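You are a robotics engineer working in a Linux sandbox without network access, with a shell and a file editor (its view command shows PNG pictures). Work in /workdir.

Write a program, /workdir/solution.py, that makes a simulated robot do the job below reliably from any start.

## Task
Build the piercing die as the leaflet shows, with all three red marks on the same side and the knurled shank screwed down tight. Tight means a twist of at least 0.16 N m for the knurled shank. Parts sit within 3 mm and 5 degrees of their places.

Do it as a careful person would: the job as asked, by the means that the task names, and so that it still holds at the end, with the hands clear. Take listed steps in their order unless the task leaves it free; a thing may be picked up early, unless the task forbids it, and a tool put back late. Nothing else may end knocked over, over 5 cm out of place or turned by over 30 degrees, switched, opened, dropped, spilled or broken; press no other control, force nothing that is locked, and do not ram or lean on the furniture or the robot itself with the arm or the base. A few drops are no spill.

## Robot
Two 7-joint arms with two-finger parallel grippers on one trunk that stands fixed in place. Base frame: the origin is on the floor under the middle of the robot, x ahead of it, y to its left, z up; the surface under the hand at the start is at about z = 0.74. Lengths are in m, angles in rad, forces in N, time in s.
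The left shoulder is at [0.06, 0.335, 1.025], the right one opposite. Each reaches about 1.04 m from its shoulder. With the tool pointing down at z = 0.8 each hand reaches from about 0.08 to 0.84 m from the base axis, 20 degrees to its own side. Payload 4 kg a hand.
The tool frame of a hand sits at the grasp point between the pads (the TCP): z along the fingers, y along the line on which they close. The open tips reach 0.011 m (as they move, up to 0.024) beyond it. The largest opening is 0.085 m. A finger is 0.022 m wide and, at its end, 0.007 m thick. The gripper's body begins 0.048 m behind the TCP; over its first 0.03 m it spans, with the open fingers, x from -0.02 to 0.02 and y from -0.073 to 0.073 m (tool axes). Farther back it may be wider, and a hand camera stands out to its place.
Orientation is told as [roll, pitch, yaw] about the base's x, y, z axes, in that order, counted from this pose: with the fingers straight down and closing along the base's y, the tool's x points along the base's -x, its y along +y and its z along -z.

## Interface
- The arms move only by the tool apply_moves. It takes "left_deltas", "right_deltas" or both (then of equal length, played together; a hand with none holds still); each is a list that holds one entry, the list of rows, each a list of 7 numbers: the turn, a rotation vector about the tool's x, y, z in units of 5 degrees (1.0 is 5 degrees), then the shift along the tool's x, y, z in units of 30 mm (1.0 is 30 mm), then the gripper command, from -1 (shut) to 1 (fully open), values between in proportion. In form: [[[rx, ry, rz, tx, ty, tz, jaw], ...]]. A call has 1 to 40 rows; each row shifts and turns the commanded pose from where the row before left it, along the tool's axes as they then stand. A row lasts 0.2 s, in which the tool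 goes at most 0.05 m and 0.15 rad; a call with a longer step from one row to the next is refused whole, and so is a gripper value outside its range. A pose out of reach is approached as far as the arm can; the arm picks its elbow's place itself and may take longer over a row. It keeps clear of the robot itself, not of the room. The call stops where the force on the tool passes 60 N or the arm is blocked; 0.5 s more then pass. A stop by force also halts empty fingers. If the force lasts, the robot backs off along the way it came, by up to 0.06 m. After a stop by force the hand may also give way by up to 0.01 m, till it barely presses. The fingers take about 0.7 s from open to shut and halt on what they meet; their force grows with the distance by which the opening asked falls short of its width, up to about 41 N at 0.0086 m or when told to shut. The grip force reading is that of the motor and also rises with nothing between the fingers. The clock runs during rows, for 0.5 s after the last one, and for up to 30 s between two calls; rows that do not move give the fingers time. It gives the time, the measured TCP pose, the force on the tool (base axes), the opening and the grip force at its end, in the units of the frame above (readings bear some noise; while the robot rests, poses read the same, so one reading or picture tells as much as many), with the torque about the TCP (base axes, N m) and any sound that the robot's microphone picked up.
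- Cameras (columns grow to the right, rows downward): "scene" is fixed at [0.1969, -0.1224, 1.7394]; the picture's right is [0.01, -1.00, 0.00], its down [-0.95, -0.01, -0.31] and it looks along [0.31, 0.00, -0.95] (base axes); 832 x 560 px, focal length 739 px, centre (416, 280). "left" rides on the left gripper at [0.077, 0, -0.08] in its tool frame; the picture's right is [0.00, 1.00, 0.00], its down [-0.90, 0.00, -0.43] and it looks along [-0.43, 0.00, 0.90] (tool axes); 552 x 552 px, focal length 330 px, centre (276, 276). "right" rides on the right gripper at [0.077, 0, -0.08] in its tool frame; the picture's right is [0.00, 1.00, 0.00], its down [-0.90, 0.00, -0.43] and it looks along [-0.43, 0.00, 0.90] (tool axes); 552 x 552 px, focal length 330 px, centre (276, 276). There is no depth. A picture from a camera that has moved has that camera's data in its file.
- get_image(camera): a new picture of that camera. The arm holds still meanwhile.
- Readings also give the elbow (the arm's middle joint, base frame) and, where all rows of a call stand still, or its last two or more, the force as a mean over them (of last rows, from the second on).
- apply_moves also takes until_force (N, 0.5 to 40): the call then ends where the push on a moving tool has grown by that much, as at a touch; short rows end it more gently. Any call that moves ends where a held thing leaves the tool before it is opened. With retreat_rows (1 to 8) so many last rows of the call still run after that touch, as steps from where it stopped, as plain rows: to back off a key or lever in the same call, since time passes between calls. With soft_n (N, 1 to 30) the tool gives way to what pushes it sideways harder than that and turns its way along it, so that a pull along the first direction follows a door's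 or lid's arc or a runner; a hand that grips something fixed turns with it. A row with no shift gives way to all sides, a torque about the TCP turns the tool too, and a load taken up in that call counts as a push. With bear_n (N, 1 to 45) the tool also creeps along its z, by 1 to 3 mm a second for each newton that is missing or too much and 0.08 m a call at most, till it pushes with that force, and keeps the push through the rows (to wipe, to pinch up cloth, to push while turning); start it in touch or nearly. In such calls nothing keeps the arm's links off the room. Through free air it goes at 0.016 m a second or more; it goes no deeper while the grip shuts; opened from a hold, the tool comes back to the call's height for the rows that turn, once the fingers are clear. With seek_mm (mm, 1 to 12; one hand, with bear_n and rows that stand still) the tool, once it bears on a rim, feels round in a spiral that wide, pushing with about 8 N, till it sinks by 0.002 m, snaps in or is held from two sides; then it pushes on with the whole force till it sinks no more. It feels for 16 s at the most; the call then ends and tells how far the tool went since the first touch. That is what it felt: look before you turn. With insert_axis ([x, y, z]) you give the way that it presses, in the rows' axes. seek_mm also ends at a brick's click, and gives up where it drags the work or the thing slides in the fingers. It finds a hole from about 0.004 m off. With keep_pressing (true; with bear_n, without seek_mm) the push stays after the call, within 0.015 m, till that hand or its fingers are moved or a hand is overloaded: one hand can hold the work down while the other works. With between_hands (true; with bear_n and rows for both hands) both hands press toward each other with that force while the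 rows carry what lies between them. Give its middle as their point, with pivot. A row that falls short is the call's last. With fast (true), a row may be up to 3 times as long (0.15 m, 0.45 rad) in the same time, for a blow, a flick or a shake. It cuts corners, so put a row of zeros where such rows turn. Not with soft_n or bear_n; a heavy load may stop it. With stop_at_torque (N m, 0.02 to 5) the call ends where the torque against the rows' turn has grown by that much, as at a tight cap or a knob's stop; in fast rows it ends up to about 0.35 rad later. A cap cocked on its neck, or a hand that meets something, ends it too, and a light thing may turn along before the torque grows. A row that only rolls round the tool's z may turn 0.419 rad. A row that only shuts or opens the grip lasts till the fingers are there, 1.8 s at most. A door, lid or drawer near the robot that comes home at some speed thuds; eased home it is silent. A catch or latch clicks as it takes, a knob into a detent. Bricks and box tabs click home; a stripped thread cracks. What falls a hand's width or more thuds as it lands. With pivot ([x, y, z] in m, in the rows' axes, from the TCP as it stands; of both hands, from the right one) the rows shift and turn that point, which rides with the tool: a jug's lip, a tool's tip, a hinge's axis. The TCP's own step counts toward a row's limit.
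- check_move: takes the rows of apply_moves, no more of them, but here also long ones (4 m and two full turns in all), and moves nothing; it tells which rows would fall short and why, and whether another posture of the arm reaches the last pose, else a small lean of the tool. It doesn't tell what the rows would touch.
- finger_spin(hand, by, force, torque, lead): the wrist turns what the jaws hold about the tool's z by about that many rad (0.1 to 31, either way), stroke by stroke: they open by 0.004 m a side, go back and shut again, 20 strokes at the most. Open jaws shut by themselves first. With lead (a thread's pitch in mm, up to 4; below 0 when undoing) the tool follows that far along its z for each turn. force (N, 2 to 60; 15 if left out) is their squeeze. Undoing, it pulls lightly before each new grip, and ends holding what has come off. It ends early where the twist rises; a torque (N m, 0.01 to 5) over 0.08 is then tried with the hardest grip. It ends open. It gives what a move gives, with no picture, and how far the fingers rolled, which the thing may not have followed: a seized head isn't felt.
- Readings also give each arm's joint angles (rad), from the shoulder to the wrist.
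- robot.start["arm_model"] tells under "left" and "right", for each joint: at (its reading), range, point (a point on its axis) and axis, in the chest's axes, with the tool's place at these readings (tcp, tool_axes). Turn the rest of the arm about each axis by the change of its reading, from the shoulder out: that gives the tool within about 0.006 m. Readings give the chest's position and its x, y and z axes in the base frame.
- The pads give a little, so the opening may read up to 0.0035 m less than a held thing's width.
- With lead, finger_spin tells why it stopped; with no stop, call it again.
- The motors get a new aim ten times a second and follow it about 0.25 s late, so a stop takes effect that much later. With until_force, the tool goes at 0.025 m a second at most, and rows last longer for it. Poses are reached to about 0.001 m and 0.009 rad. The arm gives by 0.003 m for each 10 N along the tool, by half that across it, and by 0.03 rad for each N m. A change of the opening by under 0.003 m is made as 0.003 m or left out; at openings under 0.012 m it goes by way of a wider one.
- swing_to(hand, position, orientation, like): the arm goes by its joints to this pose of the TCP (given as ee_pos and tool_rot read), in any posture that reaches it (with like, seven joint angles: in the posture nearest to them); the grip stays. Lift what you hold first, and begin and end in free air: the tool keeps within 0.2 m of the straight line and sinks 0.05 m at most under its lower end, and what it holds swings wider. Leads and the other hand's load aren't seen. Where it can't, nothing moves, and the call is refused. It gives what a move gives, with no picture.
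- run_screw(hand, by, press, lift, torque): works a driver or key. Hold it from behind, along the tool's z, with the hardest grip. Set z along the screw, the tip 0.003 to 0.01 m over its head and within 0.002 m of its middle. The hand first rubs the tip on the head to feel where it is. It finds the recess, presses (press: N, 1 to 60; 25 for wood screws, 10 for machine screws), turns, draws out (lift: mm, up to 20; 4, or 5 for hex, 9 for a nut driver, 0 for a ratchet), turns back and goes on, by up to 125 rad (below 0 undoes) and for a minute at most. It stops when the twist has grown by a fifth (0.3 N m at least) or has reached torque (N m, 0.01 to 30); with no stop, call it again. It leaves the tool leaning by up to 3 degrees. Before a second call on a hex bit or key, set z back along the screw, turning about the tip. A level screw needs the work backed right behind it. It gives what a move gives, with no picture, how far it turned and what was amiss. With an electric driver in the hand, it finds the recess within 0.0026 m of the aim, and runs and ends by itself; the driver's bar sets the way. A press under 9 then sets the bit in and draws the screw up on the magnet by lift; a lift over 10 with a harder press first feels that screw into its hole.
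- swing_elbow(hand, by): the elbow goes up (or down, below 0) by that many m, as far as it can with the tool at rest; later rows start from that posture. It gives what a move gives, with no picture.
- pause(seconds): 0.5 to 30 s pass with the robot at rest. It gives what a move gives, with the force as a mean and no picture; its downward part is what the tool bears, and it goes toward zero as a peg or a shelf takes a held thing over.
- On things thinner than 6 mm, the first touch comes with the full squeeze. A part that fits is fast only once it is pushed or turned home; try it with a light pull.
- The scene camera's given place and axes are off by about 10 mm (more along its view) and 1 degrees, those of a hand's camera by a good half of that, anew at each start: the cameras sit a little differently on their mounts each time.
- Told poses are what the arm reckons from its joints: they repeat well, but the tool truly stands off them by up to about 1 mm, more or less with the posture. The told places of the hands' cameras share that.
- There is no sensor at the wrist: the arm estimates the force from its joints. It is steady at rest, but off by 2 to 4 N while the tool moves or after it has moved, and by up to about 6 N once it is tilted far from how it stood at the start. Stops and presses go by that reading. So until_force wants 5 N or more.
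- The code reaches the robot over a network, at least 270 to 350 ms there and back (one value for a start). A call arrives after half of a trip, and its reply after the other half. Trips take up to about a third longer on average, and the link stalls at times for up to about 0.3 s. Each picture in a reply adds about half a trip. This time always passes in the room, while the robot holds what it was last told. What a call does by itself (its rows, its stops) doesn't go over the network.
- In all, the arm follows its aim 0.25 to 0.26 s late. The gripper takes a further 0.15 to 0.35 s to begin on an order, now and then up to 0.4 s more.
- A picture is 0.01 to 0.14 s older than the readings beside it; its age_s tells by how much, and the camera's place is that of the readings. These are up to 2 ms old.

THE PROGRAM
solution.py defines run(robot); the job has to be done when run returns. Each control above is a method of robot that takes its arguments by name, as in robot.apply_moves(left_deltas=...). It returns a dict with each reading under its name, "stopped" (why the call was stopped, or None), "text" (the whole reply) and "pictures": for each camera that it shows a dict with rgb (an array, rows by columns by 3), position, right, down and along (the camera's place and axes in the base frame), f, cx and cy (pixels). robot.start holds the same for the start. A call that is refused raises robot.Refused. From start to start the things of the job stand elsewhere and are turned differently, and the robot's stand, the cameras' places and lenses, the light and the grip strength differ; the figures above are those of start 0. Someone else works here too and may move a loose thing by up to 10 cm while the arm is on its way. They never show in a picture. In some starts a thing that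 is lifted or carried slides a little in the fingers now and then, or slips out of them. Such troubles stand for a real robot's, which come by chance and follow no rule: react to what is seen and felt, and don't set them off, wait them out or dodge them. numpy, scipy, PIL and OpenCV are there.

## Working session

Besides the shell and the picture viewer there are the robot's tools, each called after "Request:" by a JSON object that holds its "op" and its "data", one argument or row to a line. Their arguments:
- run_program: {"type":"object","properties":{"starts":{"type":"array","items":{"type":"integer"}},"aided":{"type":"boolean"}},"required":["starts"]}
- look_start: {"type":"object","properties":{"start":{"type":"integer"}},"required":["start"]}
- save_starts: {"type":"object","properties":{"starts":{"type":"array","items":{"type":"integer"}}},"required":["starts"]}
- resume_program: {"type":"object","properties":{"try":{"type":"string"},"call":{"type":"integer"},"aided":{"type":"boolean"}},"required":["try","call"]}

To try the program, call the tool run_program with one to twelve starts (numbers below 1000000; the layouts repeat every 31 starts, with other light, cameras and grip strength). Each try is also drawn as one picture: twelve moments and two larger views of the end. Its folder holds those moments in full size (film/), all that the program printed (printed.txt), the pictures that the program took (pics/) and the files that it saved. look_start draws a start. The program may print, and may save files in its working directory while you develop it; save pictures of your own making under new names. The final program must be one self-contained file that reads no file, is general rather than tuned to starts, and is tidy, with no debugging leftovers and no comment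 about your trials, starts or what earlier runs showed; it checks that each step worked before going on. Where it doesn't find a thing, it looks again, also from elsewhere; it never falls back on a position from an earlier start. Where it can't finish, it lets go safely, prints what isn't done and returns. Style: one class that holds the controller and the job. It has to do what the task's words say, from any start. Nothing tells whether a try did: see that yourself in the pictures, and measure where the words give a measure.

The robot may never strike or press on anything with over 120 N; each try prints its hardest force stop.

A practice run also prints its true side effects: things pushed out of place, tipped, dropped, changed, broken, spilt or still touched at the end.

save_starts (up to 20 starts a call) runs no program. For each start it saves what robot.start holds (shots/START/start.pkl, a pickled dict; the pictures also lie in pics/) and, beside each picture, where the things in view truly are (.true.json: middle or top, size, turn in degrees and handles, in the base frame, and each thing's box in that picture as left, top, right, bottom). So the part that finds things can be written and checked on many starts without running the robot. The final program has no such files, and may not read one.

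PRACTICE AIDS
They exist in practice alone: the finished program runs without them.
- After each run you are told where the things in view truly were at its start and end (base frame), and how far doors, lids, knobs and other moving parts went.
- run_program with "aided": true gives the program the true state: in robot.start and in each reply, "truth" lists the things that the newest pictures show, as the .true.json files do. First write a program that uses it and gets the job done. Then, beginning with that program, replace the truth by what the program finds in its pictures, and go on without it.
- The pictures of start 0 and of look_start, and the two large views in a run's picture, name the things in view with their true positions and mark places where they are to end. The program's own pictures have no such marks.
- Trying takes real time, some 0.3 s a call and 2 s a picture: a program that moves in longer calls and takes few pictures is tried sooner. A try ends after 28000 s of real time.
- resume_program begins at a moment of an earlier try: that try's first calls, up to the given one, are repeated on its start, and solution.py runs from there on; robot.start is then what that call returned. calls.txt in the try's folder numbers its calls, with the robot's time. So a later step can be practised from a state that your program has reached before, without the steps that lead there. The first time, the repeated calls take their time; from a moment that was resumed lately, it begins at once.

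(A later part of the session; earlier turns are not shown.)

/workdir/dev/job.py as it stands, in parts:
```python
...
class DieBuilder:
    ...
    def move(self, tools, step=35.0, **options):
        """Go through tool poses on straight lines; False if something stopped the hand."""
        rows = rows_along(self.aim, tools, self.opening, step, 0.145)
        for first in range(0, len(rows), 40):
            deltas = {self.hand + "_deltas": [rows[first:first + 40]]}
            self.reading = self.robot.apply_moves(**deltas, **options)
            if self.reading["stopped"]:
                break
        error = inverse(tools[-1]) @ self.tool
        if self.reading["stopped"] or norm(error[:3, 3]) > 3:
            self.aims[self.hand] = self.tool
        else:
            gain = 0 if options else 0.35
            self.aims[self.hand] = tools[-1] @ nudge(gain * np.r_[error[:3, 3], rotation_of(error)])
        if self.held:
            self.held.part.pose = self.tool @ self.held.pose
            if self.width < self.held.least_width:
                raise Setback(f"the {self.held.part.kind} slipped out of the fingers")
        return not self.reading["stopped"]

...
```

Request:
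{"op": "run_program", "data": {
  "starts": [0,1,25,6,23,2,4,5],
  "aided": true
}}

```text
start 0: the program ran to its end; ended at 635 s after 342 calls; force stops 0; side effects: none; picture: runs/008_start0/film.png
truly, at the start (base frame, m): guide pillar middle [0.497, 0.197, 0.806], turned -100.0 degrees; die spring middle [0.473, 0.067, 0.789], turned -100.0 degrees; guide bush middle [0.43, 0.209, 0.774], turned -100.0 degrees; guide pillar middle [0.486, 0.138, 0.806], turned -100.0 degrees; die spring middle [0.406, 0.079, 0.789], turned -100.0 degrees; guide bush middle [0.418, 0.142, 0.774], turned -100.0 degrees; die block middle [0.461, -0.261, 0.774], turned -97.0 degrees; die insert middle [0.528, -0.255, 0.774], turned -97.0 degrees; piercing punch middle [0.576, -0.26, 0.77], turned -97.0 degrees; die insert middle [0.522, -0.302, 0.774], turned -97.0 degrees; piercing punch middle [0.57, -0.308, 0.77], turned -97.0 degrees; die insert middle [0.516, -0.35, 0.774], turned -97.0 degrees; piercing punch middle [0.564, -0.356, 0.77], turned -97.0 degrees; upper die shoe middle [0.666, -0.05, 0.77], turned -113.0 degrees; knurled shank middle [0.511, -0.51, 0.769], turned 22.0 degrees; pillar board middle [0.451, 0.134, 0.75], turned -100.0 degrees
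truly, at the end (base frame, m): guide pillar middle [0.53, -0.034, 0.808], turned -135.0 degrees; die spring middle [0.53, -0.167, 0.797], turned -105.0 degrees; guide bush middle [0.53, -0.034, 0.842], turned -120.0 degrees; guide pillar middle [0.53, -0.166, 0.808], turned -135.0 degrees; die spring middle [0.53, -0.034, 0.797], turned -105.0 degrees; guide bush middle [0.53, -0.166, 0.842], turned -120.0 degrees; die block middle [0.53, -0.1, 0.772], turned -90.0 degrees; piercing punch middle [0.557, -0.077, 0.85], turned -65.0 degrees; piercing punch middle [0.57, -0.308, 0.77], turned -97.0 degrees; die insert middle [0.513, -0.1, 0.772], turned -93.0 degrees; piercing punch middle [0.564, -0.356, 0.77], turned -97.0 degrees; upper die shoe middle [0.53, -0.101, 0.836], turned -90.0 degrees; knurled shank middle [0.511, -0.51, 0.769], turned 22.0 degrees; lower die shoe middle [0.53, -0.1, 0.754], turned -90.0 degrees; shoe rest middle [0.666, -0.05, 0.75], turned -113.0 degrees; pillar board middle [0.451, 0.134, 0.75], turned -100.0 degrees
Trying again: the die insert had been moved.
Trying again: the piercing punch had been moved.
Trying again: no grip brings the piercing punch to its seat.
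Trying again: no grip brings the piercing punch to its seat.
Trying again: no grip brings the piercing punch to its seat.
Trying again: no grip brings the piercing punch to its seat.
Trying again: no grip brings the piercing punch to its seat.
Trying again: no grip brings the piercing punch to its seat.
Trying again: no grip brings the piercing punch to its seat.
recent call last):
  File "solution.py", line 1269, in run
    try: r.job.build()
         ~~~~~~~~~~~^^
  File "solution.py", line 1192, in build
    self.install(part, Record(carrier=carrier, at=shift(x, y, spec.foot), **vars(spec)))
    ~~~~~~~~~~~~^^^^^^^^^^^^^^^^^^^^^^^^^^^^^^^^^^^^^^^^^^^^^^^^^^^^^^^^^^^^^^^^^^^^^^^^
  File "solution.py", line 1144, in install
    raise Setback(f"no grip brings the {part.kind} to its seat")
<run_path>.Setback: no grip brings the piercing punch to its seat

start 1: the program ran to its end; ended at 1495 s after 1135 calls; force stops 0; side effects: none; picture: runs/008_start1/film.png
truly, at the start (base frame, m): guide pillar middle [0.536, 0.444, 0.806], turned -69.0 degrees; die spring middle [0.583, 0.321, 0.789], turned -69.0 degrees; guide bush middle [0.473, 0.42, 0.774], turned -69.0 degrees; guide pillar middle [0.557, 0.388, 0.806], turned -69.0 degrees; die spring middle [0.519, 0.297, 0.789], turned -69.0 degrees; guide bush middle [0.496, 0.357, 0.774], turned -69.0 degrees; die block middle [0.533, -0.08, 0.774], turned -87.0 degrees; die insert middle [0.598, -0.061, 0.774], turned -87.0 degrees; piercing punch middle [0.646, -0.058, 0.77], turned -87.0 degrees; die insert middle [0.601, -0.109, 0.774], turned -87.0 degrees; piercing punch middle [0.648, -0.106, 0.77], turned -87.0 degrees; die insert middle [0.603, -0.157, 0.774], turned -87.0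 degrees; piercing punch middle [0.651, -0.154, 0.77], turned -87.0 degrees; upper die shoe middle [0.72, 0.183, 0.77], turned -88.0 degrees; knurled shank middle [0.442, -0.25, 0.762], turned 124.0 degrees; pillar board middle [0.529, 0.367, 0.75], turned -69.0 degrees
truly, at the end (base frame, m): guide pillar middle [0.58, 0.166, 0.808], turned -90.0 degrees; die spring middle [0.58, 0.034, 0.797], turned -105.0 degrees; guide bush middle [0.473, 0.42, 0.774], turned -69.0 degrees; guide pillar middle [0.58, 0.034, 0.808], turned 14.0 degrees; die spring middle [0.58, 0.165, 0.797], turned -75.0 degrees; guide bush middle [0.496, 0.357, 0.774], turned -69.0 degrees; die block middle [0.58, 0.1, 0.772], turned -90.0 degrees; die insert middle [0.589, 0.115, 0.772], turned -75.0 degrees; piercing punch middle [0.646, -0.058, 0.77], turned -87.0 degrees; die insert middle [0.588, 0.085, 0.772], turned -48.0 degrees; piercing punch middle [0.648, -0.106, 0.77], turned -87.0 degrees; die insert middle [0.563, 0.1, 0.772], turned -105.0 degrees; piercing punch middle [0.651, -0.154, 0.77], turned -87.0 degrees; upper die shoe middle [0.58, 0.098, 0.836], turned -90.0 degrees; knurled shank middle [0.442, -0.25, 0.762], turned 124.0 degrees; pillar board middle [0.529, 0.367, 0.75], turned -69.0 degrees
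Trying again: the pillar board is nowhere to be seen.
Trying again: the pillar board is nowhere to be seen.
Trying again: the pillar board is nowhere to be seen.
Trying again: the pillar board is nowhere to be seen.
Trying again: the pillar board is nowhere to be seen.
Trying again: the pillar board is nowhere to be seen.
Trying again: the pillar board is nowhere to be seen.
Trying again: the pillar board is nowhere to be seen.
r=carrier, at=shift(x, y, spec.foot), **vars(spec)))
    ~~~~~~~~~~~~^^^^^^^^^^^^^^^^^^^^^^^^^^^^^^^^^^^^^^^^^^^^^^^^^^^^^^^^^^^^^^^^^^^^^^^^
  File "solution.py", line 1150, in install
    self.take(part, plan)
    ~~~~~~~~~^^^^^^^^^^^^
  File "solution.py", line 1018, in take
    self.locate(part.carrier)
    ~~~~~~~~~~~^^^^^^^^^^^^^^
  File "solution.py", line 929, in locate
    raise Setback(f"the {item.kind} is nowhere to be seen")
<run_path>.Setback: the pillar board is nowhere to be seen

start 25: the program ran to its end; ended at 633 s after 396 calls; force stops 0; side effects: none; picture: runs/008_start25/film.png
truly, at the start (base frame, m): guide pillar middle [0.76, 0.229, 0.806], turned -116.0 degrees; die spring middle [0.702, 0.111, 0.789], turned -116.0 degrees; guide bush middle [0.699, 0.26, 0.774], turned -116.0 degrees; guide pillar middle [0.734, 0.176, 0.806], turned -116.0 degrees; die spring middle [0.641, 0.141, 0.789], turned -116.0 degrees; guide bush middle [0.669, 0.199, 0.774], turned -116.0 degrees; die block middle [0.672, -0.264, 0.774], turned -92.0 degrees; die insert middle [0.739, -0.251, 0.774], turned -92.0 degrees; piercing punch middle [0.787, -0.253, 0.77], turned -92.0 degrees; die insert middle [0.737, -0.299, 0.774], turned -92.0 degrees; piercing punch middle [0.785, -0.301, 0.77], turned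 -92.0 degrees; die insert middle [0.736, -0.347, 0.774], turned -92.0 degrees; piercing punch middle [0.783, -0.349, 0.77], turned -92.0 degrees; upper die shoe middle [0.851, -0.028, 0.77], turned -87.0 degrees; knurled shank middle [0.479, -0.25, 0.769], turned 125.0 degrees; punch board middle [0.72, -0.32, 0.752], turned -92.0 degrees
truly, at the end (base frame, m): guide pillar middle [0.68, 0.016, 0.808], turned -135.0 degrees; die spring middle [0.68, -0.116, 0.797], turned -117.0 degrees; guide bush middle [0.689, 0.141, 0.774], turned -127.0 degrees; guide pillar middle [0.68, -0.116, 0.808], turned -105.0 degrees; die spring middle [0.68, 0.016, 0.797], turned -132.0 degrees; guide bush middle [0.68, -0.116, 0.842], turned -150.0 degrees; die block middle [0.68, -0.05, 0.772], turned -90.0 degrees; piercing punch middle [0.787, -0.253, 0.77], turned -92.0 degrees; piercing punch middle [0.785, -0.301, 0.77], turned -92.0 degrees; die insert middle [0.663, -0.05, 0.772], turned -90.0 degrees; piercing punch middle [0.783, -0.349, 0.77], turned -92.0 degrees; upper die shoe middle [0.681, -0.05, 0.836], turned -90.0 degrees; knurled shank middle [0.479, -0.25, 0.769], turned 125.0 degrees; punch board middle [0.72, -0.32, 0.752], turned -92.0 degrees
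Trying again: the guide bush slipped out of the fingers.
b.build()
         ~~~~~~~~~~~^^
  File "solution.py", line 1192, in build
    self.install(part, Record(carrier=carrier, at=shift(x, y, spec.foot), **vars(spec)))
    ~~~~~~~~~~~~^^^^^^^^^^^^^^^^^^^^^^^^^^^^^^^^^^^^^^^^^^^^^^^^^^^^^^^^^^^^^^^^^^^^^^^^
  File "solution.py", line 1160, in install
    self.locate(part)
    ~~~~~~~~~~~^^^^^^
  File "solution.py", line 929, in locate
    raise Setback(f"the {item.kind} is nowhere to be seen")
<run_path>.Setback: the guide bush is nowhere to be seen

start 6: the program ran to its end; ended at 350 s after 166 calls; force stops 0; side effects: none; picture: runs/008_start6/film.png
truly, at the start (base frame, m): guide pillar middle [0.666, 0.406, 0.806], turned -88.0 degrees; die spring middle [0.672, 0.274, 0.789], turned -88.0 degrees; guide bush middle [0.599, 0.403, 0.774], turned -88.0 degrees; guide pillar middle [0.669, 0.346, 0.806], turned -88.0 degrees; die spring middle [0.604, 0.271, 0.789], turned -88.0 degrees; guide bush middle [0.601, 0.335, 0.774], turned -88.0 degrees; die block middle [0.645, -0.073, 0.774], turned -96.0 degrees; die insert middle [0.712, -0.065, 0.774], turned -96.0 degrees; piercing punch middle [0.76, -0.07, 0.77], turned -96.0 degrees; die insert middle [0.707, -0.113, 0.774], turned -96.0 degrees; piercing punch middle [0.755, -0.118, 0.77], turned -96.0 degrees; die insert middle [0.702, -0.161, 0.774], turned -96.0 degrees; piercing punch middle [0.75, -0.166, 0.77], turned -96.0 degrees; upper die shoe middle [0.838, 0.12, 0.77], turned -98.0 degrees; knurled shank middle [0.857, -0.021, 0.769], turned -104.0 degrees; punch board middle [0.689, -0.133, 0.752], turned -96.0 degrees
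truly, at the end (base frame, m): guide pillar middle [0.666, 0.406, 0.806], turned -88.0 degrees; die spring middle [0.672, 0.274, 0.789], turned -88.0 degrees; guide bush middle [0.599, 0.403, 0.774], turned -88.0 degrees; guide pillar middle [0.669, 0.346, 0.806], turned -88.0 degrees; die spring middle [0.604, 0.271, 0.789], turned -88.0 degrees; guide bush middle [0.601, 0.335, 0.774], turned -88.0 degrees; die block middle [0.68, 0.1, 0.772], turned -90.0 degrees; die insert middle [0.706, 0.043, 0.775], turned -14.0 degrees; piercing punch middle [0.76, -0.07, 0.77], turned -96.0 degrees; die insert middle [0.707, -0.113, 0.774], turned -96.0 degrees; piercing punch middle [0.755, -0.118, 0.77], turned -96.0 degrees; die insert middle [0.702, -0.161, 0.774], turned -96.0 degrees; piercing punch middle [0.75, -0.166, 0.77], turned -96.0 degrees; upper die shoe middle [0.838, 0.12, 0.77], turned -98.0 degrees; knurled shank middle [0.801, -0.003, 0.763], turned -109.0 degrees; pillar board middle [0.635, 0.334, 0.75], turned -88.0 degrees
Trying again: the arm did not reach its pose.
Trying again: the die insert slipped out of the fingers.
b.build()
         ~~~~~~~~~~~^^
  File "solution.py", line 1192, in build
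    self.install(part, Record(carrier=carrier, at=shift(x, y, spec.foot), **vars(spec)))
    ~~~~~~~~~~~~^^^^^^^^^^^^^^^^^^^^^^^^^^^^^^^^^^^^^^^^^^^^^^^^^^^^^^^^^^^^^^^^^^^^^^^^
  File "solution.py", line 1160, in install
    self.locate(part)
    ~~~~~~~~~~~^^^^^^
  File "solution.py", line 929, in locate
    raise Setback(f"the {item.kind} is nowhere to be seen")
<run_path>.Setback: the die insert is nowhere to be seen

start 23: the program ran to its end; ended at 295 s after 106 calls; force stops 0; side effects: none; picture: runs/008_start23/film.png
truly, at the start (base frame, m): guide pillar middle [0.498, 0.408, 0.806], turned -60.0 degrees; die spring middle [0.563, 0.293, 0.789], turned -60.0 degrees; guide bush middle [0.439, 0.374, 0.774], turned -60.0 degrees; guide pillar middle [0.527, 0.355, 0.806], turned -60.0 degrees; die spring middle [0.504, 0.259, 0.789], turned -60.0 degrees; guide bush middle [0.472, 0.315, 0.774], turned -60.0 degrees; die block middle [0.573, -0.084, 0.774], turned -118.0 degrees; die insert middle [0.638, -0.102, 0.774], turned -118.0 degrees; piercing punch middle [0.681, -0.124, 0.77], turned -118.0 degrees; die insert middle [0.616, -0.144, 0.774], turned -118.0 degrees; piercing punch middle [0.658, -0.167, 0.77], turned -118.0 degrees; die insert middle [0.593, -0.186, 0.774], turned -118.0 degrees; piercing punch middle [0.635, -0.209, 0.77], turned -118.0 degrees; upper die shoe middle [0.686, 0.14, 0.77], turned -95.0 degrees; knurled shank middle [0.483, -0.121, 0.764], turned 50.0 degrees; pillar board middle [0.503, 0.33, 0.75], turned -60.0 degrees
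truly, at the end (base frame, m): guide pillar middle [0.498, 0.408, 0.806], turned -60.0 degrees; die spring middle [0.563, 0.293, 0.789], turned -60.0 degrees; guide bush middle [0.439, 0.374, 0.774], turned -60.0 degrees; guide pillar middle [0.527, 0.355, 0.806], turned -60.0 degrees; die spring middle [0.504, 0.259, 0.789], turned -60.0 degrees; guide bush middle [0.472, 0.315, 0.774], turned -60.0 degrees; die block middle [0.573, -0.084, 0.774], turned -118.0 degrees; die insert middle [0.638, -0.102, 0.774], turned -118.0 degrees; piercing punch middle [0.681, -0.124, 0.77], turned -118.0 degrees; die insert middle [0.616, -0.144, 0.774], turned -118.0 degrees; piercing punch middle [0.658, -0.167, 0.77], turned -118.0 degrees; die insert middle [0.593, -0.186, 0.774], turned -118.0 degrees; piercing punch middle [0.635, -0.209, 0.77], turned -118.0 degrees; upper die shoe middle [0.686, 0.14, 0.77], turned -95.0 degrees; knurled shank middle [0.483, -0.121, 0.764], turned 50.0 degrees; pillar board middle [0.503, 0.33, 0.75], turned -60.0 degrees
Traceback (most recent call last):
  File "solution.py", line 1269, in run
    try: r.job.build()
         ~~~~~~~~~~~^^
  File "solution.py", line 1186, in build
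    self.take_stock()
    ~~~~~~~~~~~~~~~^^
  File "solution.py", line 966, in take_stock
    self.locate(item)
    ~~~~~~~~~~~^^^^^^
  File "solution.py", line 929, in locate
    raise Setback(f"the {item.kind} is nowhere to be seen")
<run_path>.Setback: the knurled shank is nowhere to be seen

start 2: the program ran to its end; ended at 625 s after 400 calls; force stops 0; side effects: none; picture: runs/008_start2/film.png
truly, at the start (base frame, m): guide pillar middle [0.742, 0.189, 0.806], turned -123.0 degrees; die spring middle [0.67, 0.078, 0.789], turned -123.0 degrees; guide bush middle [0.685, 0.226, 0.774], turned -123.0 degrees; guide pillar middle [0.709, 0.139, 0.806], turned -123.0 degrees; die spring middle [0.613, 0.115, 0.789], turned -123.0 degrees; guide bush middle [0.648, 0.169, 0.774], turned -123.0 degrees; die block middle [0.456, -0.304, 0.774], turned -75.0 degrees; die insert middle [0.516, -0.273, 0.774], turned -75.0 degrees; piercing punch middle [0.562, -0.26, 0.77], turned -75.0 degrees; die insert middle [0.528, -0.319, 0.774], turned -75.0 degrees; piercing punch middle [0.574, -0.307, 0.77], turned -75.0 degrees; die insert middle [0.541, -0.366, 0.774], turned -75.0 degrees; piercing punch middle [0.587, -0.353, 0.77], turned -75.0 degrees; upper die shoe middle [0.721, -0.1, 0.77], turned -93.0 degrees; knurled shank middle [0.765, -0.392, 0.769], turned -11.0 degrees; punch board middle [0.518, -0.345, 0.752], turned -75.0 degrees
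truly, at the end (base frame, m): guide pillar middle [0.498, -0.011, 0.768], turned -100.0 degrees; die spring middle [0.67, 0.078, 0.789], turned -123.0 degrees; guide bush middle [0.685, 0.226, 0.774], turned -123.0 degrees; guide pillar middle [0.58, -0.166, 0.808], turned -120.0 degrees; die spring middle [0.613, 0.115, 0.789], turned -123.0 degrees; guide bush middle [0.648, 0.169, 0.774], turned -123.0 degrees; die block middle [0.58, -0.1, 0.772], turned -90.0 degrees; die insert middle [0.589, -0.085, 0.772], turned -60.0 degrees; piercing punch middle [0.562, -0.26, 0.77], turned -75.0 degrees; die insert middle [0.588, -0.115, 0.772], turned -20.0 degrees; piercing punch middle [0.574, -0.307, 0.77], turned -75.0 degrees; die insert middle [0.563, -0.1, 0.772], turned -75.0 degrees; piercing punch middle [0.587, -0.353, 0.77], turned -75.0 degrees; upper die shoe middle [0.722, -0.1, 0.77], turned -94.0 degrees; knurled shank middle [0.765, -0.392, 0.769], turned -11.0 degrees; punch board middle [0.518, -0.345, 0.752], turned -75.0 degrees
Trying again: the arm did not reach its pose.
Trying again: the arm did not reach its pose.
build()
         ~~~~~~~~~~~^^
  File "solution.py", line 1192, in build
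    self.install(part, Record(carrier=carrier, at=shift(x, y, spec.foot), **vars(spec)))
    ~~~~~~~~~~~~^^^^^^^^^^^^^^^^^^^^^^^^^^^^^^^^^^^^^^^^^^^^^^^^^^^^^^^^^^^^^^^^^^^^^^^^
  File "solution.py", line 1160, in install
    self.locate(part)
    ~~~~~~~~~~~^^^^^^
  File "solution.py", line 929, in locate
    raise Setback(f"the {item.kind} is nowhere to be seen")
<run_path>.Setback: the guide pillar is nowhere to be seen

start 4: the program ran to its end; ended at 416 s after 181 calls; force stops 0; side effects: none; picture: runs/008_start4/film.png
truly, at the start (base frame, m): guide pillar middle [0.574, 0.262, 0.806], turned -82.0 degrees; die spring middle [0.593, 0.131, 0.789], turned -82.0 degrees; guide bush middle [0.507, 0.252, 0.774], turned -82.0 degrees; guide pillar middle [0.583, 0.202, 0.806], turned -82.0 degrees; die spring middle [0.526, 0.121, 0.789], turned -82.0 degrees; guide bush middle [0.516, 0.185, 0.774], turned -82.0 degrees; die block middle [0.519, -0.218, 0.774], turned -86.0 degrees; die insert middle [0.584, -0.198, 0.774], turned -86.0 degrees; piercing punch middle [0.632, -0.195, 0.77], turned -86.0 degrees; die insert middle [0.587, -0.246, 0.774], turned -86.0 degrees; piercing punch middle [0.635, -0.243, 0.77], turned -86.0 degrees; die insert middle [0.591, -0.294, 0.774], turned -86.0 degrees; piercing punch middle [0.639, -0.291, 0.77], turned -86.0 degrees; upper die shoe middle [0.682, -0.026, 0.77], turned -96.0 degrees; knurled shank middle [0.476, -0.439, 0.769], turned -115.0 degrees; pillar board middle [0.55, 0.187, 0.75], turned -82.0 degrees
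truly, at the end (base frame, m): guide pillar middle [0.574, 0.262, 0.806], turned -82.0 degrees; die spring middle [0.593, 0.131, 0.789], turned -82.0 degrees; guide pillar middle [0.583, 0.202, 0.806], turned -82.0 degrees; die spring middle [0.526, 0.121, 0.789], turned -82.0 degrees; guide bush middle [0.516, 0.185, 0.774], turned -82.0 degrees; die block middle [0.53, -0.05, 0.772], turned -90.0 degrees; piercing punch middle [0.632, -0.195, 0.77], turned -86.0 degrees; piercing punch middle [0.635, -0.243, 0.77], turned -86.0 degrees; die insert middle [0.591, -0.294, 0.774], turned -86.0 degrees; piercing punch middle [0.639, -0.291, 0.77], turned -86.0 degrees; upper die shoe middle [0.682, -0.026, 0.77], turned -96.0 degrees; knurled shank middle [0.476, -0.439, 0.769], turned -115.0 degrees; punch board middle [0.573, -0.269, 0.752], turned -86.0 degrees; pillar board middle [0.55, 0.187, 0.75], turned -82.0 degrees
Trying again: the die insert does not go into its seat.
b.build()
         ~~~~~~~~~~~^^
  File "solution.py", line 1192, in build
    self.install(part, Record(carrier=carrier, at=shift(x, y, spec.foot), **vars(spec)))
    ~~~~~~~~~~~~^^^^^^^^^^^^^^^^^^^^^^^^^^^^^^^^^^^^^^^^^^^^^^^^^^^^^^^^^^^^^^^^^^^^^^^^
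  File "solution.py", line 1160, in install
    self.locate(part)
    ~~~~~~~~~~~^^^^^^
  File "solution.py", line 929, in locate
    raise Setback(f"the {item.kind} is nowhere to be seen")
<run_path>.Setback: the die insert is nowhere to be seen

start 5: the program ran to its end; ended at 680 s after 395 calls; force stops 0; side effects: none; picture: runs/008_start5/film.png
truly, at the start (base frame, m): guide pillar middle [0.603, 0.199, 0.806], turned -77.0 degrees; die spring middle [0.632, 0.07, 0.789], turned -77.0 degrees; guide bush middle [0.537, 0.183, 0.774], turned -77.0 degrees; guide pillar middle [0.617, 0.14, 0.806], turned -77.0 degrees; die spring middle [0.566, 0.055, 0.789], turned -77.0 degrees; guide bush middle [0.552, 0.117, 0.774], turned -77.0 degrees; die block middle [0.607, -0.329, 0.774], turned -72.0 degrees; die insert middle [0.665, -0.294, 0.774], turned -72.0 degrees; piercing punch middle [0.71, -0.279, 0.77], turned -72.0 degrees; die insert middle [0.68, -0.339, 0.774], turned -72.0 degrees; piercing punch middle [0.726, -0.324, 0.77], turned -72.0 degrees; die insert middle [0.695, -0.385, 0.774], turned -72.0 degrees; piercing punch middle [0.741, -0.37, 0.77], turned -72.0 degrees; upper die shoe middle [0.69, -0.122, 0.77], turned -92.0 degrees; knurled shank middle [0.437, -0.255, 0.769], turned 54.0 degrees; pillar board middle [0.586, 0.123, 0.75], turned -77.0 degrees
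truly, at the end (base frame, m): guide pillar middle [0.581, -0.035, 0.808], turned -89.0 degrees; die spring middle [0.58, -0.165, 0.797], turned -90.0 degrees; guide bush middle [0.581, -0.035, 0.842], turned -90.0 degrees; guide pillar middle [0.58, -0.166, 0.808], turned -110.0 degrees; die spring middle [0.581, -0.034, 0.797], turned -75.0 degrees; guide bush middle [0.58, -0.166, 0.842], turned -105.0 degrees; die block middle [0.58, -0.1, 0.772], turned -90.0 degrees; piercing punch middle [0.46, -0.387, 0.745], turned 87.0 degrees; piercing punch middle [0.726, -0.324, 0.77], turned -72.0 degrees; die insert middle [0.563, -0.1, 0.772], turned -60.0 degrees; piercing punch middle [0.741, -0.37, 0.77], turned -72.0 degrees; upper die shoe middle [0.581, -0.101, 0.836], turned -90.0 degrees; knurled shank middle [0.437, -0.255, 0.769], turned 54.0 degrees; punch board middle [0.672, -0.365, 0.752], turned -72.0 degrees; pillar board middle [0.586, 0.123, 0.75], turned -77.0 degrees
Trying again: the lower die shoe is nowhere to be seen.
ild()
         ~~~~~~~~~~~^^
  File "solution.py", line 1192, in build
    self.install(part, Record(carrier=carrier, at=shift(x, y, spec.foot), **vars(spec)))
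    ~~~~~~~~~~~~^^^^^^^^^^^^^^^^^^^^^^^^^^^^^^^^^^^^^^^^^^^^^^^^^^^^^^^^^^^^^^^^^^^^^^^^
  File "solution.py", line 1160, in install
    self.locate(part)
    ~~~~~~~~~~~^^^^^^
  File "solution.py", line 929, in locate
    raise Setback(f"the {item.kind} is nowhere to be seen")
<run_path>.Setback: the piercing punch is nowhere to be seen
```

```bash
cd /workdir; grep -v "   pic" runs/008_start0/log.txt | sed 's/stopped: stopped in row/S/; s/(.* hand): the force on the tool changed.*//; s/apply_moves//' | cut -c1-150 | head -130
```

```text
   #1 t7 swing_to {'hand': 'left', 'position': [0.4, 0.45, 1.03], 'orientation': [0, 0, 3.141592653589793], 'like': [0.3, 0.15, 0, 1.85, 0, 1.15, 0.3]
   #3 t16 swing_to {'hand': 'right', 'position': [0.4, -0.45, 1.03], 'orientation': [0, 0, 3.141592653589793], 'like': [-0.3, 0.15, 0, 1.85, 0, 1.15, 
  spot lower die shoe True [523.3 -89.5 769.4] t0.4 y-0.8  q [0.99] 1.3s
  spot pillar board True [446.4 146.2 769.6] t1.3 y-10.9  q [0.98] 4.5s
  spot upper die shoe True [662.1 -40.7 780.4] t0.9 y-23.9 ERR [-3.9  9.3 10.4] t0 y-23.0 q [1.0, 0.99] 2.5s
  spot punch board True [ 495.3 -311.5  760.2] t1.3 y-7.5 ERR [-7.7 10.5  8.2] t0 y-7.0 q [0.97] 5.1s
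  spot knurled shank True [ 795.9 -186.8  762. ] t40.2 y166.2 ERR [284.9 323.2  -7. ] t0 y112.0 q [0.68] 3.9s
  spot lower die shoe True [ 524.5 -103.   759.8] t0.5 y-0.7 ERR [-5.5 -3.   5.8] t0 y0.0 q [1.0] 0.7s
  spot lower die shoe True [526.4 -96.6 759.1] t0.1 y-0.6 ERR [-3.6  3.4  5.1] t0 y0.0 q [0.92] 0.7s
  spot lower die shoe True [532.5 -95.  758.3] t0.3 y-0.6 ERR [2.5 5.  4.3] t0 y0.0 q [0.99] 0.6s
  spot lower die shoe True [537.6 -99.9 758.2] t0.4 y-0.6 ERR [7.6 0.1 4.2] t0 y0.0 q [0.9] 0.7s
  mount [5.5 0.4 4.9] [ 5.5  5.8 -9.3] [ 531.2 -101.3  740. ] -0.0003 misfit 0.52
  spot lower die shoe True [ 526.6 -104.2  761.6] t0.2 y-0.0 ERR [-3.4 -4.2  7.6] t0 y0.0 q [0.99] 0.6s
  spot lower die shoe True [ 530.7 -105.4  761.1] t0.4 y-0.2 ERR [ 0.7 -5.4  7.1] t0 y0.0 q [0.9] 0.6s
  spot lower die shoe True [ 535.1 -102.8  761.9] t0.2 y-0.1 ERR [ 5.1 -2.8  7.9] t0 y0.0 q [0.97] 0.6s
  spot lower die shoe True [533.9 -97.1 761.7] t0.2 y-0.2 ERR [3.9 2.9 7.7] t0 y0.0 q [0.96] 0.7s
  mount [-1.7  0.4  9.1] [-4.   5.1 -1.8] [ 530.1 -100.5  740. ] 0.0012 misfit 0.49
  spot pillar board True [450.6 133.8 749.5] t0.1 y-10.3 ERR [-0.4 -0.2 -0.5] t0 y-10.0 q [0.97] 1.8s
  spot pillar board True [450.7 134.1 749.2] t0.3 y-10.2 ERR [-0.3  0.1 -0.8] t0 y-10.0 q [0.9] 1.6s
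  track pillar board True [450.8 134.1 749.4] t0.0 y-10.3 ERR [-0.2  0.1 -0.6] t0 y-10.0 q [0.94] 0.2s
  spot upper die shoe True [666.5 -50.3 768.5] t0.0 y-23.3 ERR [ 0.5 -0.3 -1.5] t0 y-23.0 q [0.95, 0.92] 1.1s
  spot upper die shoe True [666.4 -50.2 768.6] t0.0 y-23.3 ERR [ 0.4 -0.2 -1.4] t0 y-23.0 q [0.96, 0.96] 1.3s
  track upper die shoe True [666.5 -50.3 768.5] t0.0 y-23.3 ERR [ 0.5 -0.3 -1.5] t0 y-23.0 q [0.95] 0.1s
  spot punch board True [ 504.5 -323.4  750.8] t0.1 y-6.9 ERR [ 1.5 -1.4 -1.2] t0 y-7.0 q [0.94] 2.1s
  spot punch board True [ 504.  -323.7  751. ] t0.2 y-6.9 ERR [ 1.  -1.7 -1. ] t0 y-7.0 q [0.92] 1.9s
  track punch board True [ 504.2 -323.6  751.1] t0.0 y-6.9 ERR [ 1.2 -1.6 -0.9] t0 y-7.0 q [0.9] 0.2s
  spot knurled shank False [ 795.9 -186.8  762. ] t40.2 y166.2 ERR [284.9 323.2  -7. ] t0 y112.0 q [0.4] 0.9s
  spot knurled shank False [ 795.9 -186.8  762. ] t40.2 y166.2 ERR [284.9 323.2  -7. ] t0 y112.0 q [0.52] 2.7s
  spot knurled shank True [ 794.7 -186.3  764. ] t40.3 y164.5 ERR [283.7 323.7  -5. ] t0 y112.0 q [0.7] 3.8s
  spot knurled shank False [ 794.7 -186.3  764. ] t40.3 y164.5 ERR [283.7 323.7  -5. ] t0 y112.0 q [0.4] 0.9s
  spot knurled shank False [ 795.9 -186.8  762. ] t40.2 y166.2 ERR [284.9 323.2  -7. ] t0 y112.0 q [0.53] 1.8s
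  spot knurled shank False [ 795.9 -186.8  762. ] t40.2 y166.2 ERR [284.9 323.2  -7. ] t0 y112.0 q [0.48] 1.5s
  spot knurled shank True [ 508.8 -512.5  765.7] t0.3 y0.0 ERR [-2.2 -2.5 -3.3] t0 y112.0 q [0.98] 1.1s
  spot knurled shank True [ 510.8 -511.2  768. ] t0.0 y-0.0 ERR [-0.2 -1.2 -1. ] t0 y112.0 q [0.95] 1.0s
  spot knurled shank True [ 510.4 -511.8  768.5] t0.0 y0.0 ERR [-0.6 -1.8 -0.5] t0 y112.0 q [0.96] 0.9s
  track knurled shank True [ 510.9 -511.7  769.4] t0.0 y-1.5 ERR [-0.1 -1.7  0.4] t0 y112.0 q [0.91] 0.0s
  plan == die block t170 right cost 0.25 grip 0.00 w54/74 | lean 0 roll -0.3 str 415 bend 0.6 | lean 0 roll -0.5 str 531 bend 0.8 q [] 0.0s
  track punch board True [ 503.6 -323.2  751.1] t0.0 y-6.9 ERR [ 0.6 -1.2 -0.9] t0 y-7.0 q [0.84] 0.1s
  track die block True [ 460.4 -262.4  773.1] t0.0 y-6.8 ERR [-0.6 -1.4 -0.9] t0 y-7.0 q [0.95] 0.0s
   #58 t179  {'until_force': 10} right [0.4604, -0.2623, 0.7915] F [0.3, -1.3, 0.8] w 0.0739 
  measure_held None foot moved [-0.4  0.4  0.1] turned [-0.   0.4  0. ] ERR [ 0.3 -1.1 -0.8] t0 y0.0 q [0.92] 0.0s
  track lower die shoe True [ 530.4 -101.5  754. ] t0.0 y-0.0 ERR [ 0.4 -1.5 -0. ] t0 y0.0 q [0.97] 0.0s
   #64 t189  {'until_force': 8} right [0.5311, -0.1009, 0.7898] F [-0.4, -2.0, 0.6] w 0.054 
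  track lower die shoe True [ 530.6 -101.3  754. ] t0.0 y0.0 ERR [ 0.6 -1.3 -0. ] t0 y0.0 q [0.95] 0.0s
  standing_proud die block -0.5 off [-0.   0.3 -0.5] [ 0. -0.  0.] ERR [ 0.6 -1.  -0.5] t0 y0.0 q [0.95] 0.0s
  plan == die insert t192 right cost 0.30 grip 0.00 w13/33 | lean 0 roll -0.0 str 482 bend 0.7 | lean 0 roll 0.0 str 548 bend 0.9 q [] 0.1s
  track punch board True [ 503.8 -323.5  751.1] t0.0 y-6.9 ERR [ 0.8 -1.5 -0.9] t0 y-7.0 q [0.9] 0.1s
  track die insert True [ 528.  -255.6  773.1] t0.0 y-6.9 ERR [-0.  -0.6 -0.9] t0 y-7.0 q [0.96] 0.0s
   #71 t200  {'until_force': 10} right [0.5281, -0.2556, 0.7967] F [0.2, -0.5, 1.0] w 0.0336 
  measure_held None foot moved [-0.5  0.2  0. ] turned [-0.   0.2 -0. ] ERR [ 0.5 -1.5 -1. ] t0 y15.0 q [0.89] 0.0s
  track lower die shoe True [ 530.8 -101.2  754. ] t0.0 y-0.1 ERR [ 0.8 -1.2 -0. ] t0 y0.0 q [0.92] 0.0s
  track die block True [ 530.9 -100.8  772. ] t0.0 y-0.4 ERR [ 0.9 -0.8 -0. ] t0 y0.0 q [0.89] 0.0s
   #77 t209  {'until_force': 8} right [0.5397, -0.0861, 0.8134] F [0.3, -0.5, 1.7] w 0.0139 ["stopped in row 4 
  measure_held None foot moved [-0.7  0.3 -0.1] turned [-0.   0.3 -0. ] ERR [ 0.1 -1.7 -0.8] t0 y15.0 q [0.92] 0.0s
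  track lower die shoe True [ 530.7 -101.2  754. ] t0.0 y-0.0 ERR [ 0.7 -1.2 -0. ] t0 y0.0 q [0.93] 0.0s
  track die block True [ 530.9 -100.9  772. ] t0.0 y-0.6 ERR [ 0.9 -0.9 -0. ] t0 y0.0 q [0.91] 0.0s
   #81 t214  {'until_force': 8} right [0.5403, -0.0856, 0.8144] F [1.4, -0.5, 2.7] w 0.0139 ["stopped in row 4 
  measure_held None foot moved [ 0.6 -0.2  0.1] turned [-0.   0.1  0. ] ERR [ 0.3 -0.9 -0.5] t1 y15.0 q [0.89] 0.0s
  track lower die shoe True [ 530.5 -101.3  754. ] t0.0 y-0.0 ERR [ 0.5 -1.3 -0. ] t0 y0.0 q [0.92] 0.0s
  track die block True [ 530.8 -101.   772. ] t0.0 y-0.9 ERR [ 0.8 -1.  -0. ] t0 y0.0 q [0.87] 0.0s
   #85 t219  {'until_force': 8} right [0.5432, -0.0851, 0.8149] F [0.2, -0.5, 1.3] w 0.0139 ["stopped in row 4 
  measure_held None foot moved [-0.1 -0.2  0.1] turned [0.  0.2 0. ] ERR [-0.3 -1.1 -1.4] t0 y15.0 q [0.88] 0.0s
  track lower die shoe True [ 530.6 -101.2  754. ] t0.0 y-0.1 ERR [ 0.6 -1.2 -0. ] t0 y0.0 q [0.89] 0.0s
  track die block True [ 531.  -100.7  772. ] t0.0 y-0.9 ERR [ 1.  -0.7 -0. ] t0 y0.0 q [0.88] 0.0s
   #89 t225  {'until_force': 8} right [0.5393, -0.0858, 0.8066] F [-0.2, -1.4, 2.5] w 0.0139 ["stopped in row 6 
  track lower die shoe True [ 530.8 -101.4  754. ] t0.0 y-0.1 ERR [ 0.8 -1.4 -0. ] t0 y0.0 q [0.94] 0.0s
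  track die block True [ 530.6 -101.1  772. ] t0.0 y-0.3 ERR [ 0.6 -1.1 -0. ] t0 y0.0 q [0.96] 0.0s
  standing_proud die insert -0.1 off [-0.   0.  -0.1] [-0. -0. -0.] ERR [ 1.2 -1.4 -0.1] t0 y15.0 q [1.0] 0.0s
  plan == die insert t228 right cost 0.32 grip 0.00 w13/33 | lean 0 roll 0.1 str 471 bend 0.7 | lean 0 roll 0.6 str 535 bend 0.8 q [] 0.1s
  track punch board True [ 503.5 -323.4  751.1] t0.0 y-6.9 ERR [ 0.5 -1.4 -0.9] t0 y-7.0 q [0.73] 0.1s
  track die insert False [ 522.  -303.5  773.1] t0.0 y-6.9 ERR [ 6.  46.5 -0.9] t0 y-7.0 q [0.0] 0.0s
  spot die insert True [ 478.  -249.2  769.5] t0.1 y-0.0 ERR [-1.  -0.2 -4.5] t0 y-18.0 q [0.98] 0.6s
  spot die insert True [ 479.  -249.1  772.6] t0.0 y0.0 ERR [-0.  -0.1 -1.4] t0 y-18.0 q [1.0] 0.3s
  spot die insert True [ 479.2 -250.   772.5] t0.0 y0.0 ERR [ 0.2 -1.  -1.5] t0 y-18.0 q [1.0] 0.3s
  track die insert True [ 479.5 -249.5  773.8] t0.0 y0.0 ERR [ 0.5 -0.5 -0.2] t0 y-18.0 q [0.91] 0.0s
PRINT Trying again: the die insert had been moved.
  plan == die insert t246 right cost 0.32 grip 0.00 w13/33 | lean 0 roll 0.1 str 436 bend 0.6 | lean 0 roll 0.6 str 535 bend 0.8 q [] 0.1s
  track die insert True [ 479.4 -249.6  773.8] t0.0 y0.0 ERR [ 0.4 -0.6 -0.2] t0 y-18.0 q [0.99] 0.0s
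   #106 t254  {'until_force': 10} right [0.4794, -0.2494, 0.7974] F [0.1, -0.5, 1.2] w 0.0336 
  measure_held None foot moved [-0.4 -0.2  0. ] turned [0.  0.1 0. ] ERR [-0.2 -1.3  0.1] t0 y27.0 q [0.84, 'max', 0.84, 60] 0.9s
  track lower die shoe True [ 530.5 -101.2  754. ] t0.0 y-0.0 ERR [ 0.5 -1.2 -0. ] t0 y0.0 q [0.93] 0.0s
  track die block True [ 530.3 -101.1  772. ] t0.0 y0.0 ERR [ 0.3 -1.1  0. ] t0 y0.0 q [0.93] 0.0s
   #112 t265  {'until_force': 8} right [0.5395, -0.1151, 0.8065] F [0.1, 0.2, 2.1] w 0.0137 ["stopped in row 6 
  track lower die shoe True [ 531.  -101.3  754. ] t0.0 y-0.1 ERR [ 1.  -1.3 -0. ] t0 y0.0 q [0.96] 0.0s
  track die block True [ 530.8 -101.1  772. ] t0.0 y-0.0 ERR [ 0.8 -1.1  0. ] t0 y0.0 q [0.96] 0.0s
  standing_proud die insert -0.2 off [-0.  -0.  -0.2] [ 0. -0. -0.] ERR [ 1.3 -0.8 -0.2] t0 y33.0 q [1.0] 0.0s
  plan == die insert t268 right cost 0.31 grip 0.00 w13/33 | lean 0 roll -0.1 str 464 bend 0.7 | lean 0 roll -0.5 str 519 bend 0.8 q [] 0.1s
  track punch board True [ 503.6 -323.3  751.1] t0.0 y-6.9 ERR [ 0.6 -1.3 -0.9] t0 y-7.0 q [0.89] 0.1s
  track die insert True [ 516.1 -351.1  773.1] t0.0 y-6.9 ERR [ 0.1 -1.1 -0.9] t0 y-7.0 q [0.99] 0.0s
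   #119 t276  {'until_force': 10} right [0.5163, -0.3509, 0.7975] F [0.3, -0.4, 1.2] w 0.0336 
  measure_held None foot moved [-0.4 -0.1  0. ] turned [0.  0.2 0. ] ERR [ 0.5 -0.5 -1. ] t0 y0.0 q [0.85, 'max', 0.86, 60] 0.9s
  track lower die shoe True [ 530.9 -101.1  754. ] t0.0 y0.1 ERR [ 0.9 -1.1 -0. ] t0 y0.0 q [0.96] 0.0s
  track die block True [ 530.7 -100.9  772. ] t0.0 y0.2 ERR [ 0.7 -0.9 -0. ] t0 y0.0 q [0.95] 0.0s
   #125 t287  {'until_force': 8} right [0.5148, -0.1008, 0.8065] F [-0.2, -1.0, 2.5] w 0.0137 ["stopped in row 6 
  track lower die shoe True [ 531.  -101.1  754. ] t0.0 y0.0 ERR [ 1.  -1.1 -0. ] t0 y0.0 q [0.98] 0.0s
  track die block True [ 531.  -100.8  772. ] t0.0 y0.1 ERR [ 1.  -0.8 -0. ] t0 y0.0 q [0.99] 0.0s
  standing_proud die insert -0.3 off [ 0.   0.1 -0.3] [-0. -0. -0.] ERR [ 1.  -0.7 -0.3] t0 y-3.0 q [0.91] 0.0s
  plan == guide pillar t290 right cost 0.23 grip 0.00 w20/40 | lean 0 roll 0.0 str 648 bend 1.2 | lean 0 roll -0.1 str 515 bend 0.9 q [] 0.2s
  track pillar board True [451.7 133.3 749.4] t0.0 y-10.3 ERR [ 0.7 -0.7 -0.6] t0 y-10.0 q [0.98] 0.1s
  track guide pillar True [486.8 136.9 804.9] t0.0 y-10.3 ERR [ 0.8 -1.1 -1.1] t0 y-10.0 q [0.98] 0.0s
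   #132 t299  {'until_force': 10} right [0.4865, 0.1369, 0.8337] F [0.4, -0.2, 1.0] w 0.0396 
  measure_held None foot moved [ 0.6 -0.1 -0. ] turned [ 0.   0.3 -0. ] ERR [-0.  -0.9 -1. ] t0 y-45.0 q [0.6, 'max', 0.64, 60] 0.9s
  track lower die shoe True [ 530.7 -101.2  754. ] t0.0 y0.1 ERR [ 0.7 -1.2 -0. ] t0 y0.0 q [0.97] 0.1s
   #138 t311  {'until_force': 8} right [0.5301, -0.1671, 0.8365] F [-0.3, -0.5, 1.5] w 0.0197 
  track lower die shoe True [ 530.7 -101.   754. ] t0.0 y0.1 ERR [ 0.7 -1.  -0. ] t0 y0.0 q [0.96] 0.1s
  standing_proud guide pillar 0.1 off [-0.1  0.1  0.1] [-0. -0. -0.] ERR [ 0.8 -0.9 -0.4] t0 y-45.0 q [0.95] 0.0s
  plan == guide pillar t314 left cost 0.16 grip 0.00 w20/40 | lean 0 roll 0.1 str 483 bend 0.9 | lean 0 roll -0.1 str 618 bend 1.1 q [] 0.2s
  track pillar board True [451.  134.  749.4] t0.0 y-10.3 ERR [-0.   0.  -0.6] t0 y-10.0 q [0.88] 0.1s
  track guide pillar True [496.9 197.1 804.9] t0.0 y-10.3 ERR [-0.1  0.1 -1.1] t0 y-10.0 q [0.95] 0.0s
   #147 t328  {'until_force': 10} left [0.4967, 0.1975, 0.865] F [0.9, -1.1, 1.1] w 0.0401 
  measure_held None foot moved [-1.1  1.  -0.5] turned [-0.7 -0.5  0. ] ERR [-0.4 -0.5 -0.4] t1 y-45.0 q [0.64, 'max', 0.79, 60] 1.0s
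  track lower die shoe True [ 530.1 -100.6  754. ] t0.0 y-0.0 ERR [ 0.1 -0.6 -0. ] t0 y0.0 q [0.96] 0.1s
   #153 t340  {'until_force': 8} left [0.5298, -0.0345, 0.8676] F [-0.7, -2.2, 1.7] w 0.0199 
  track lower die shoe True [ 530.3 -100.4  754. ] t0.0 y-0.0 ERR [ 0.3 -0.4 -0. ] t0 y0.0 q [0.96] 0.1s
  standing_proud guide pillar -0.1 off [ 0.1  0.1 -0.1] [-0.  0. -0.] ERR [ 0.4 -0.3 -0.6] t0 y-45.0 q [0.93] 0.0s
   check right hand would fall short: row 3, 4, 5, 6, 7, 8 (row 3: the arm would meet the other arm; short by 0.028 m and 0.052 rad; another posture o
   check right hand would fall short: row 3, 4, 5, 6, 7, 8 (row 3: the arm would meet the other arm; short by 0.023 m and 0.035 rad; another posture o
   check right hand would fall short: row 3, 4, 5, 6, 7, 8 (row 3: the arm would meet the other arm; short by 0.034 m and 0.035 rad; another posture o
   check right hand would fall short: row 3, 4, 5, 6, 7, 8 (row 3: the arm would meet the other arm; short by 0.028 m and 0.052 rad; another posture o
   check right hand would fall short: row 4, 5, 6, 7 (row 4: the arm would meet the other arm; short by 0.134 m and 0.209 rad; another posture of the 
   check right hand would fall short: row 3, 4, 5, 6, 7, 8 (row 3: the arm would meet the other arm; short by 0.057 m and 0.087 rad; another posture o
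   check right hand would fall short: row 3, 4, 5, 6, 7, 8 (row 3: the arm would meet the other arm; short by 0.028 m and 0.052 rad; another posture o
   check right hand would fall short: row 3, 4, 5, 6, 7, 8 (row 3: the arm would meet the other arm; short by 0.023 m and 0.035 rad; another posture o
   check right hand would fall short: row 3, 4, 5, 6, 7, 8 (row 3: the arm would meet the other arm; short by 0.034 m and 0.035 rad; another posture o
   check right hand would fall short: row 4, 5, 6, 7 (row 4: the arm would meet the other arm; short by 0.127 m and 0.192 rad; another posture of the 
   check right hand would fall short: row 3, 4, 5, 6, 7, 8 (row 3: the arm would meet the other arm; short by 0.051 m and 0.087 rad; another posture o
   check right hand would fall short: row 4, 5, 6, 7 (row 4: the arm would meet the other arm; short by 0.139 m and 0.157 rad; another posture of the 
   check right hand would fall short: row 3, 4, 5, 6, 7, 8 (row 3: the arm would meet the other arm; short by 0.063 m and 0.07 rad; another posture of
  plan == die spring t344 left cost 0.73 grip 0.00 w33/53 | lean 5 roll -0.1 str 477 bend 0.7 | lean 5 roll 0.0 str 669 bend 1.2 q [] 0.3s
  track pillar board True [451.1 134.1 749.4] t0.0 y-10.4 ERR [ 0.1  0.1 -0.6] t0 y-10.0 q [0.89] 0.1s
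```

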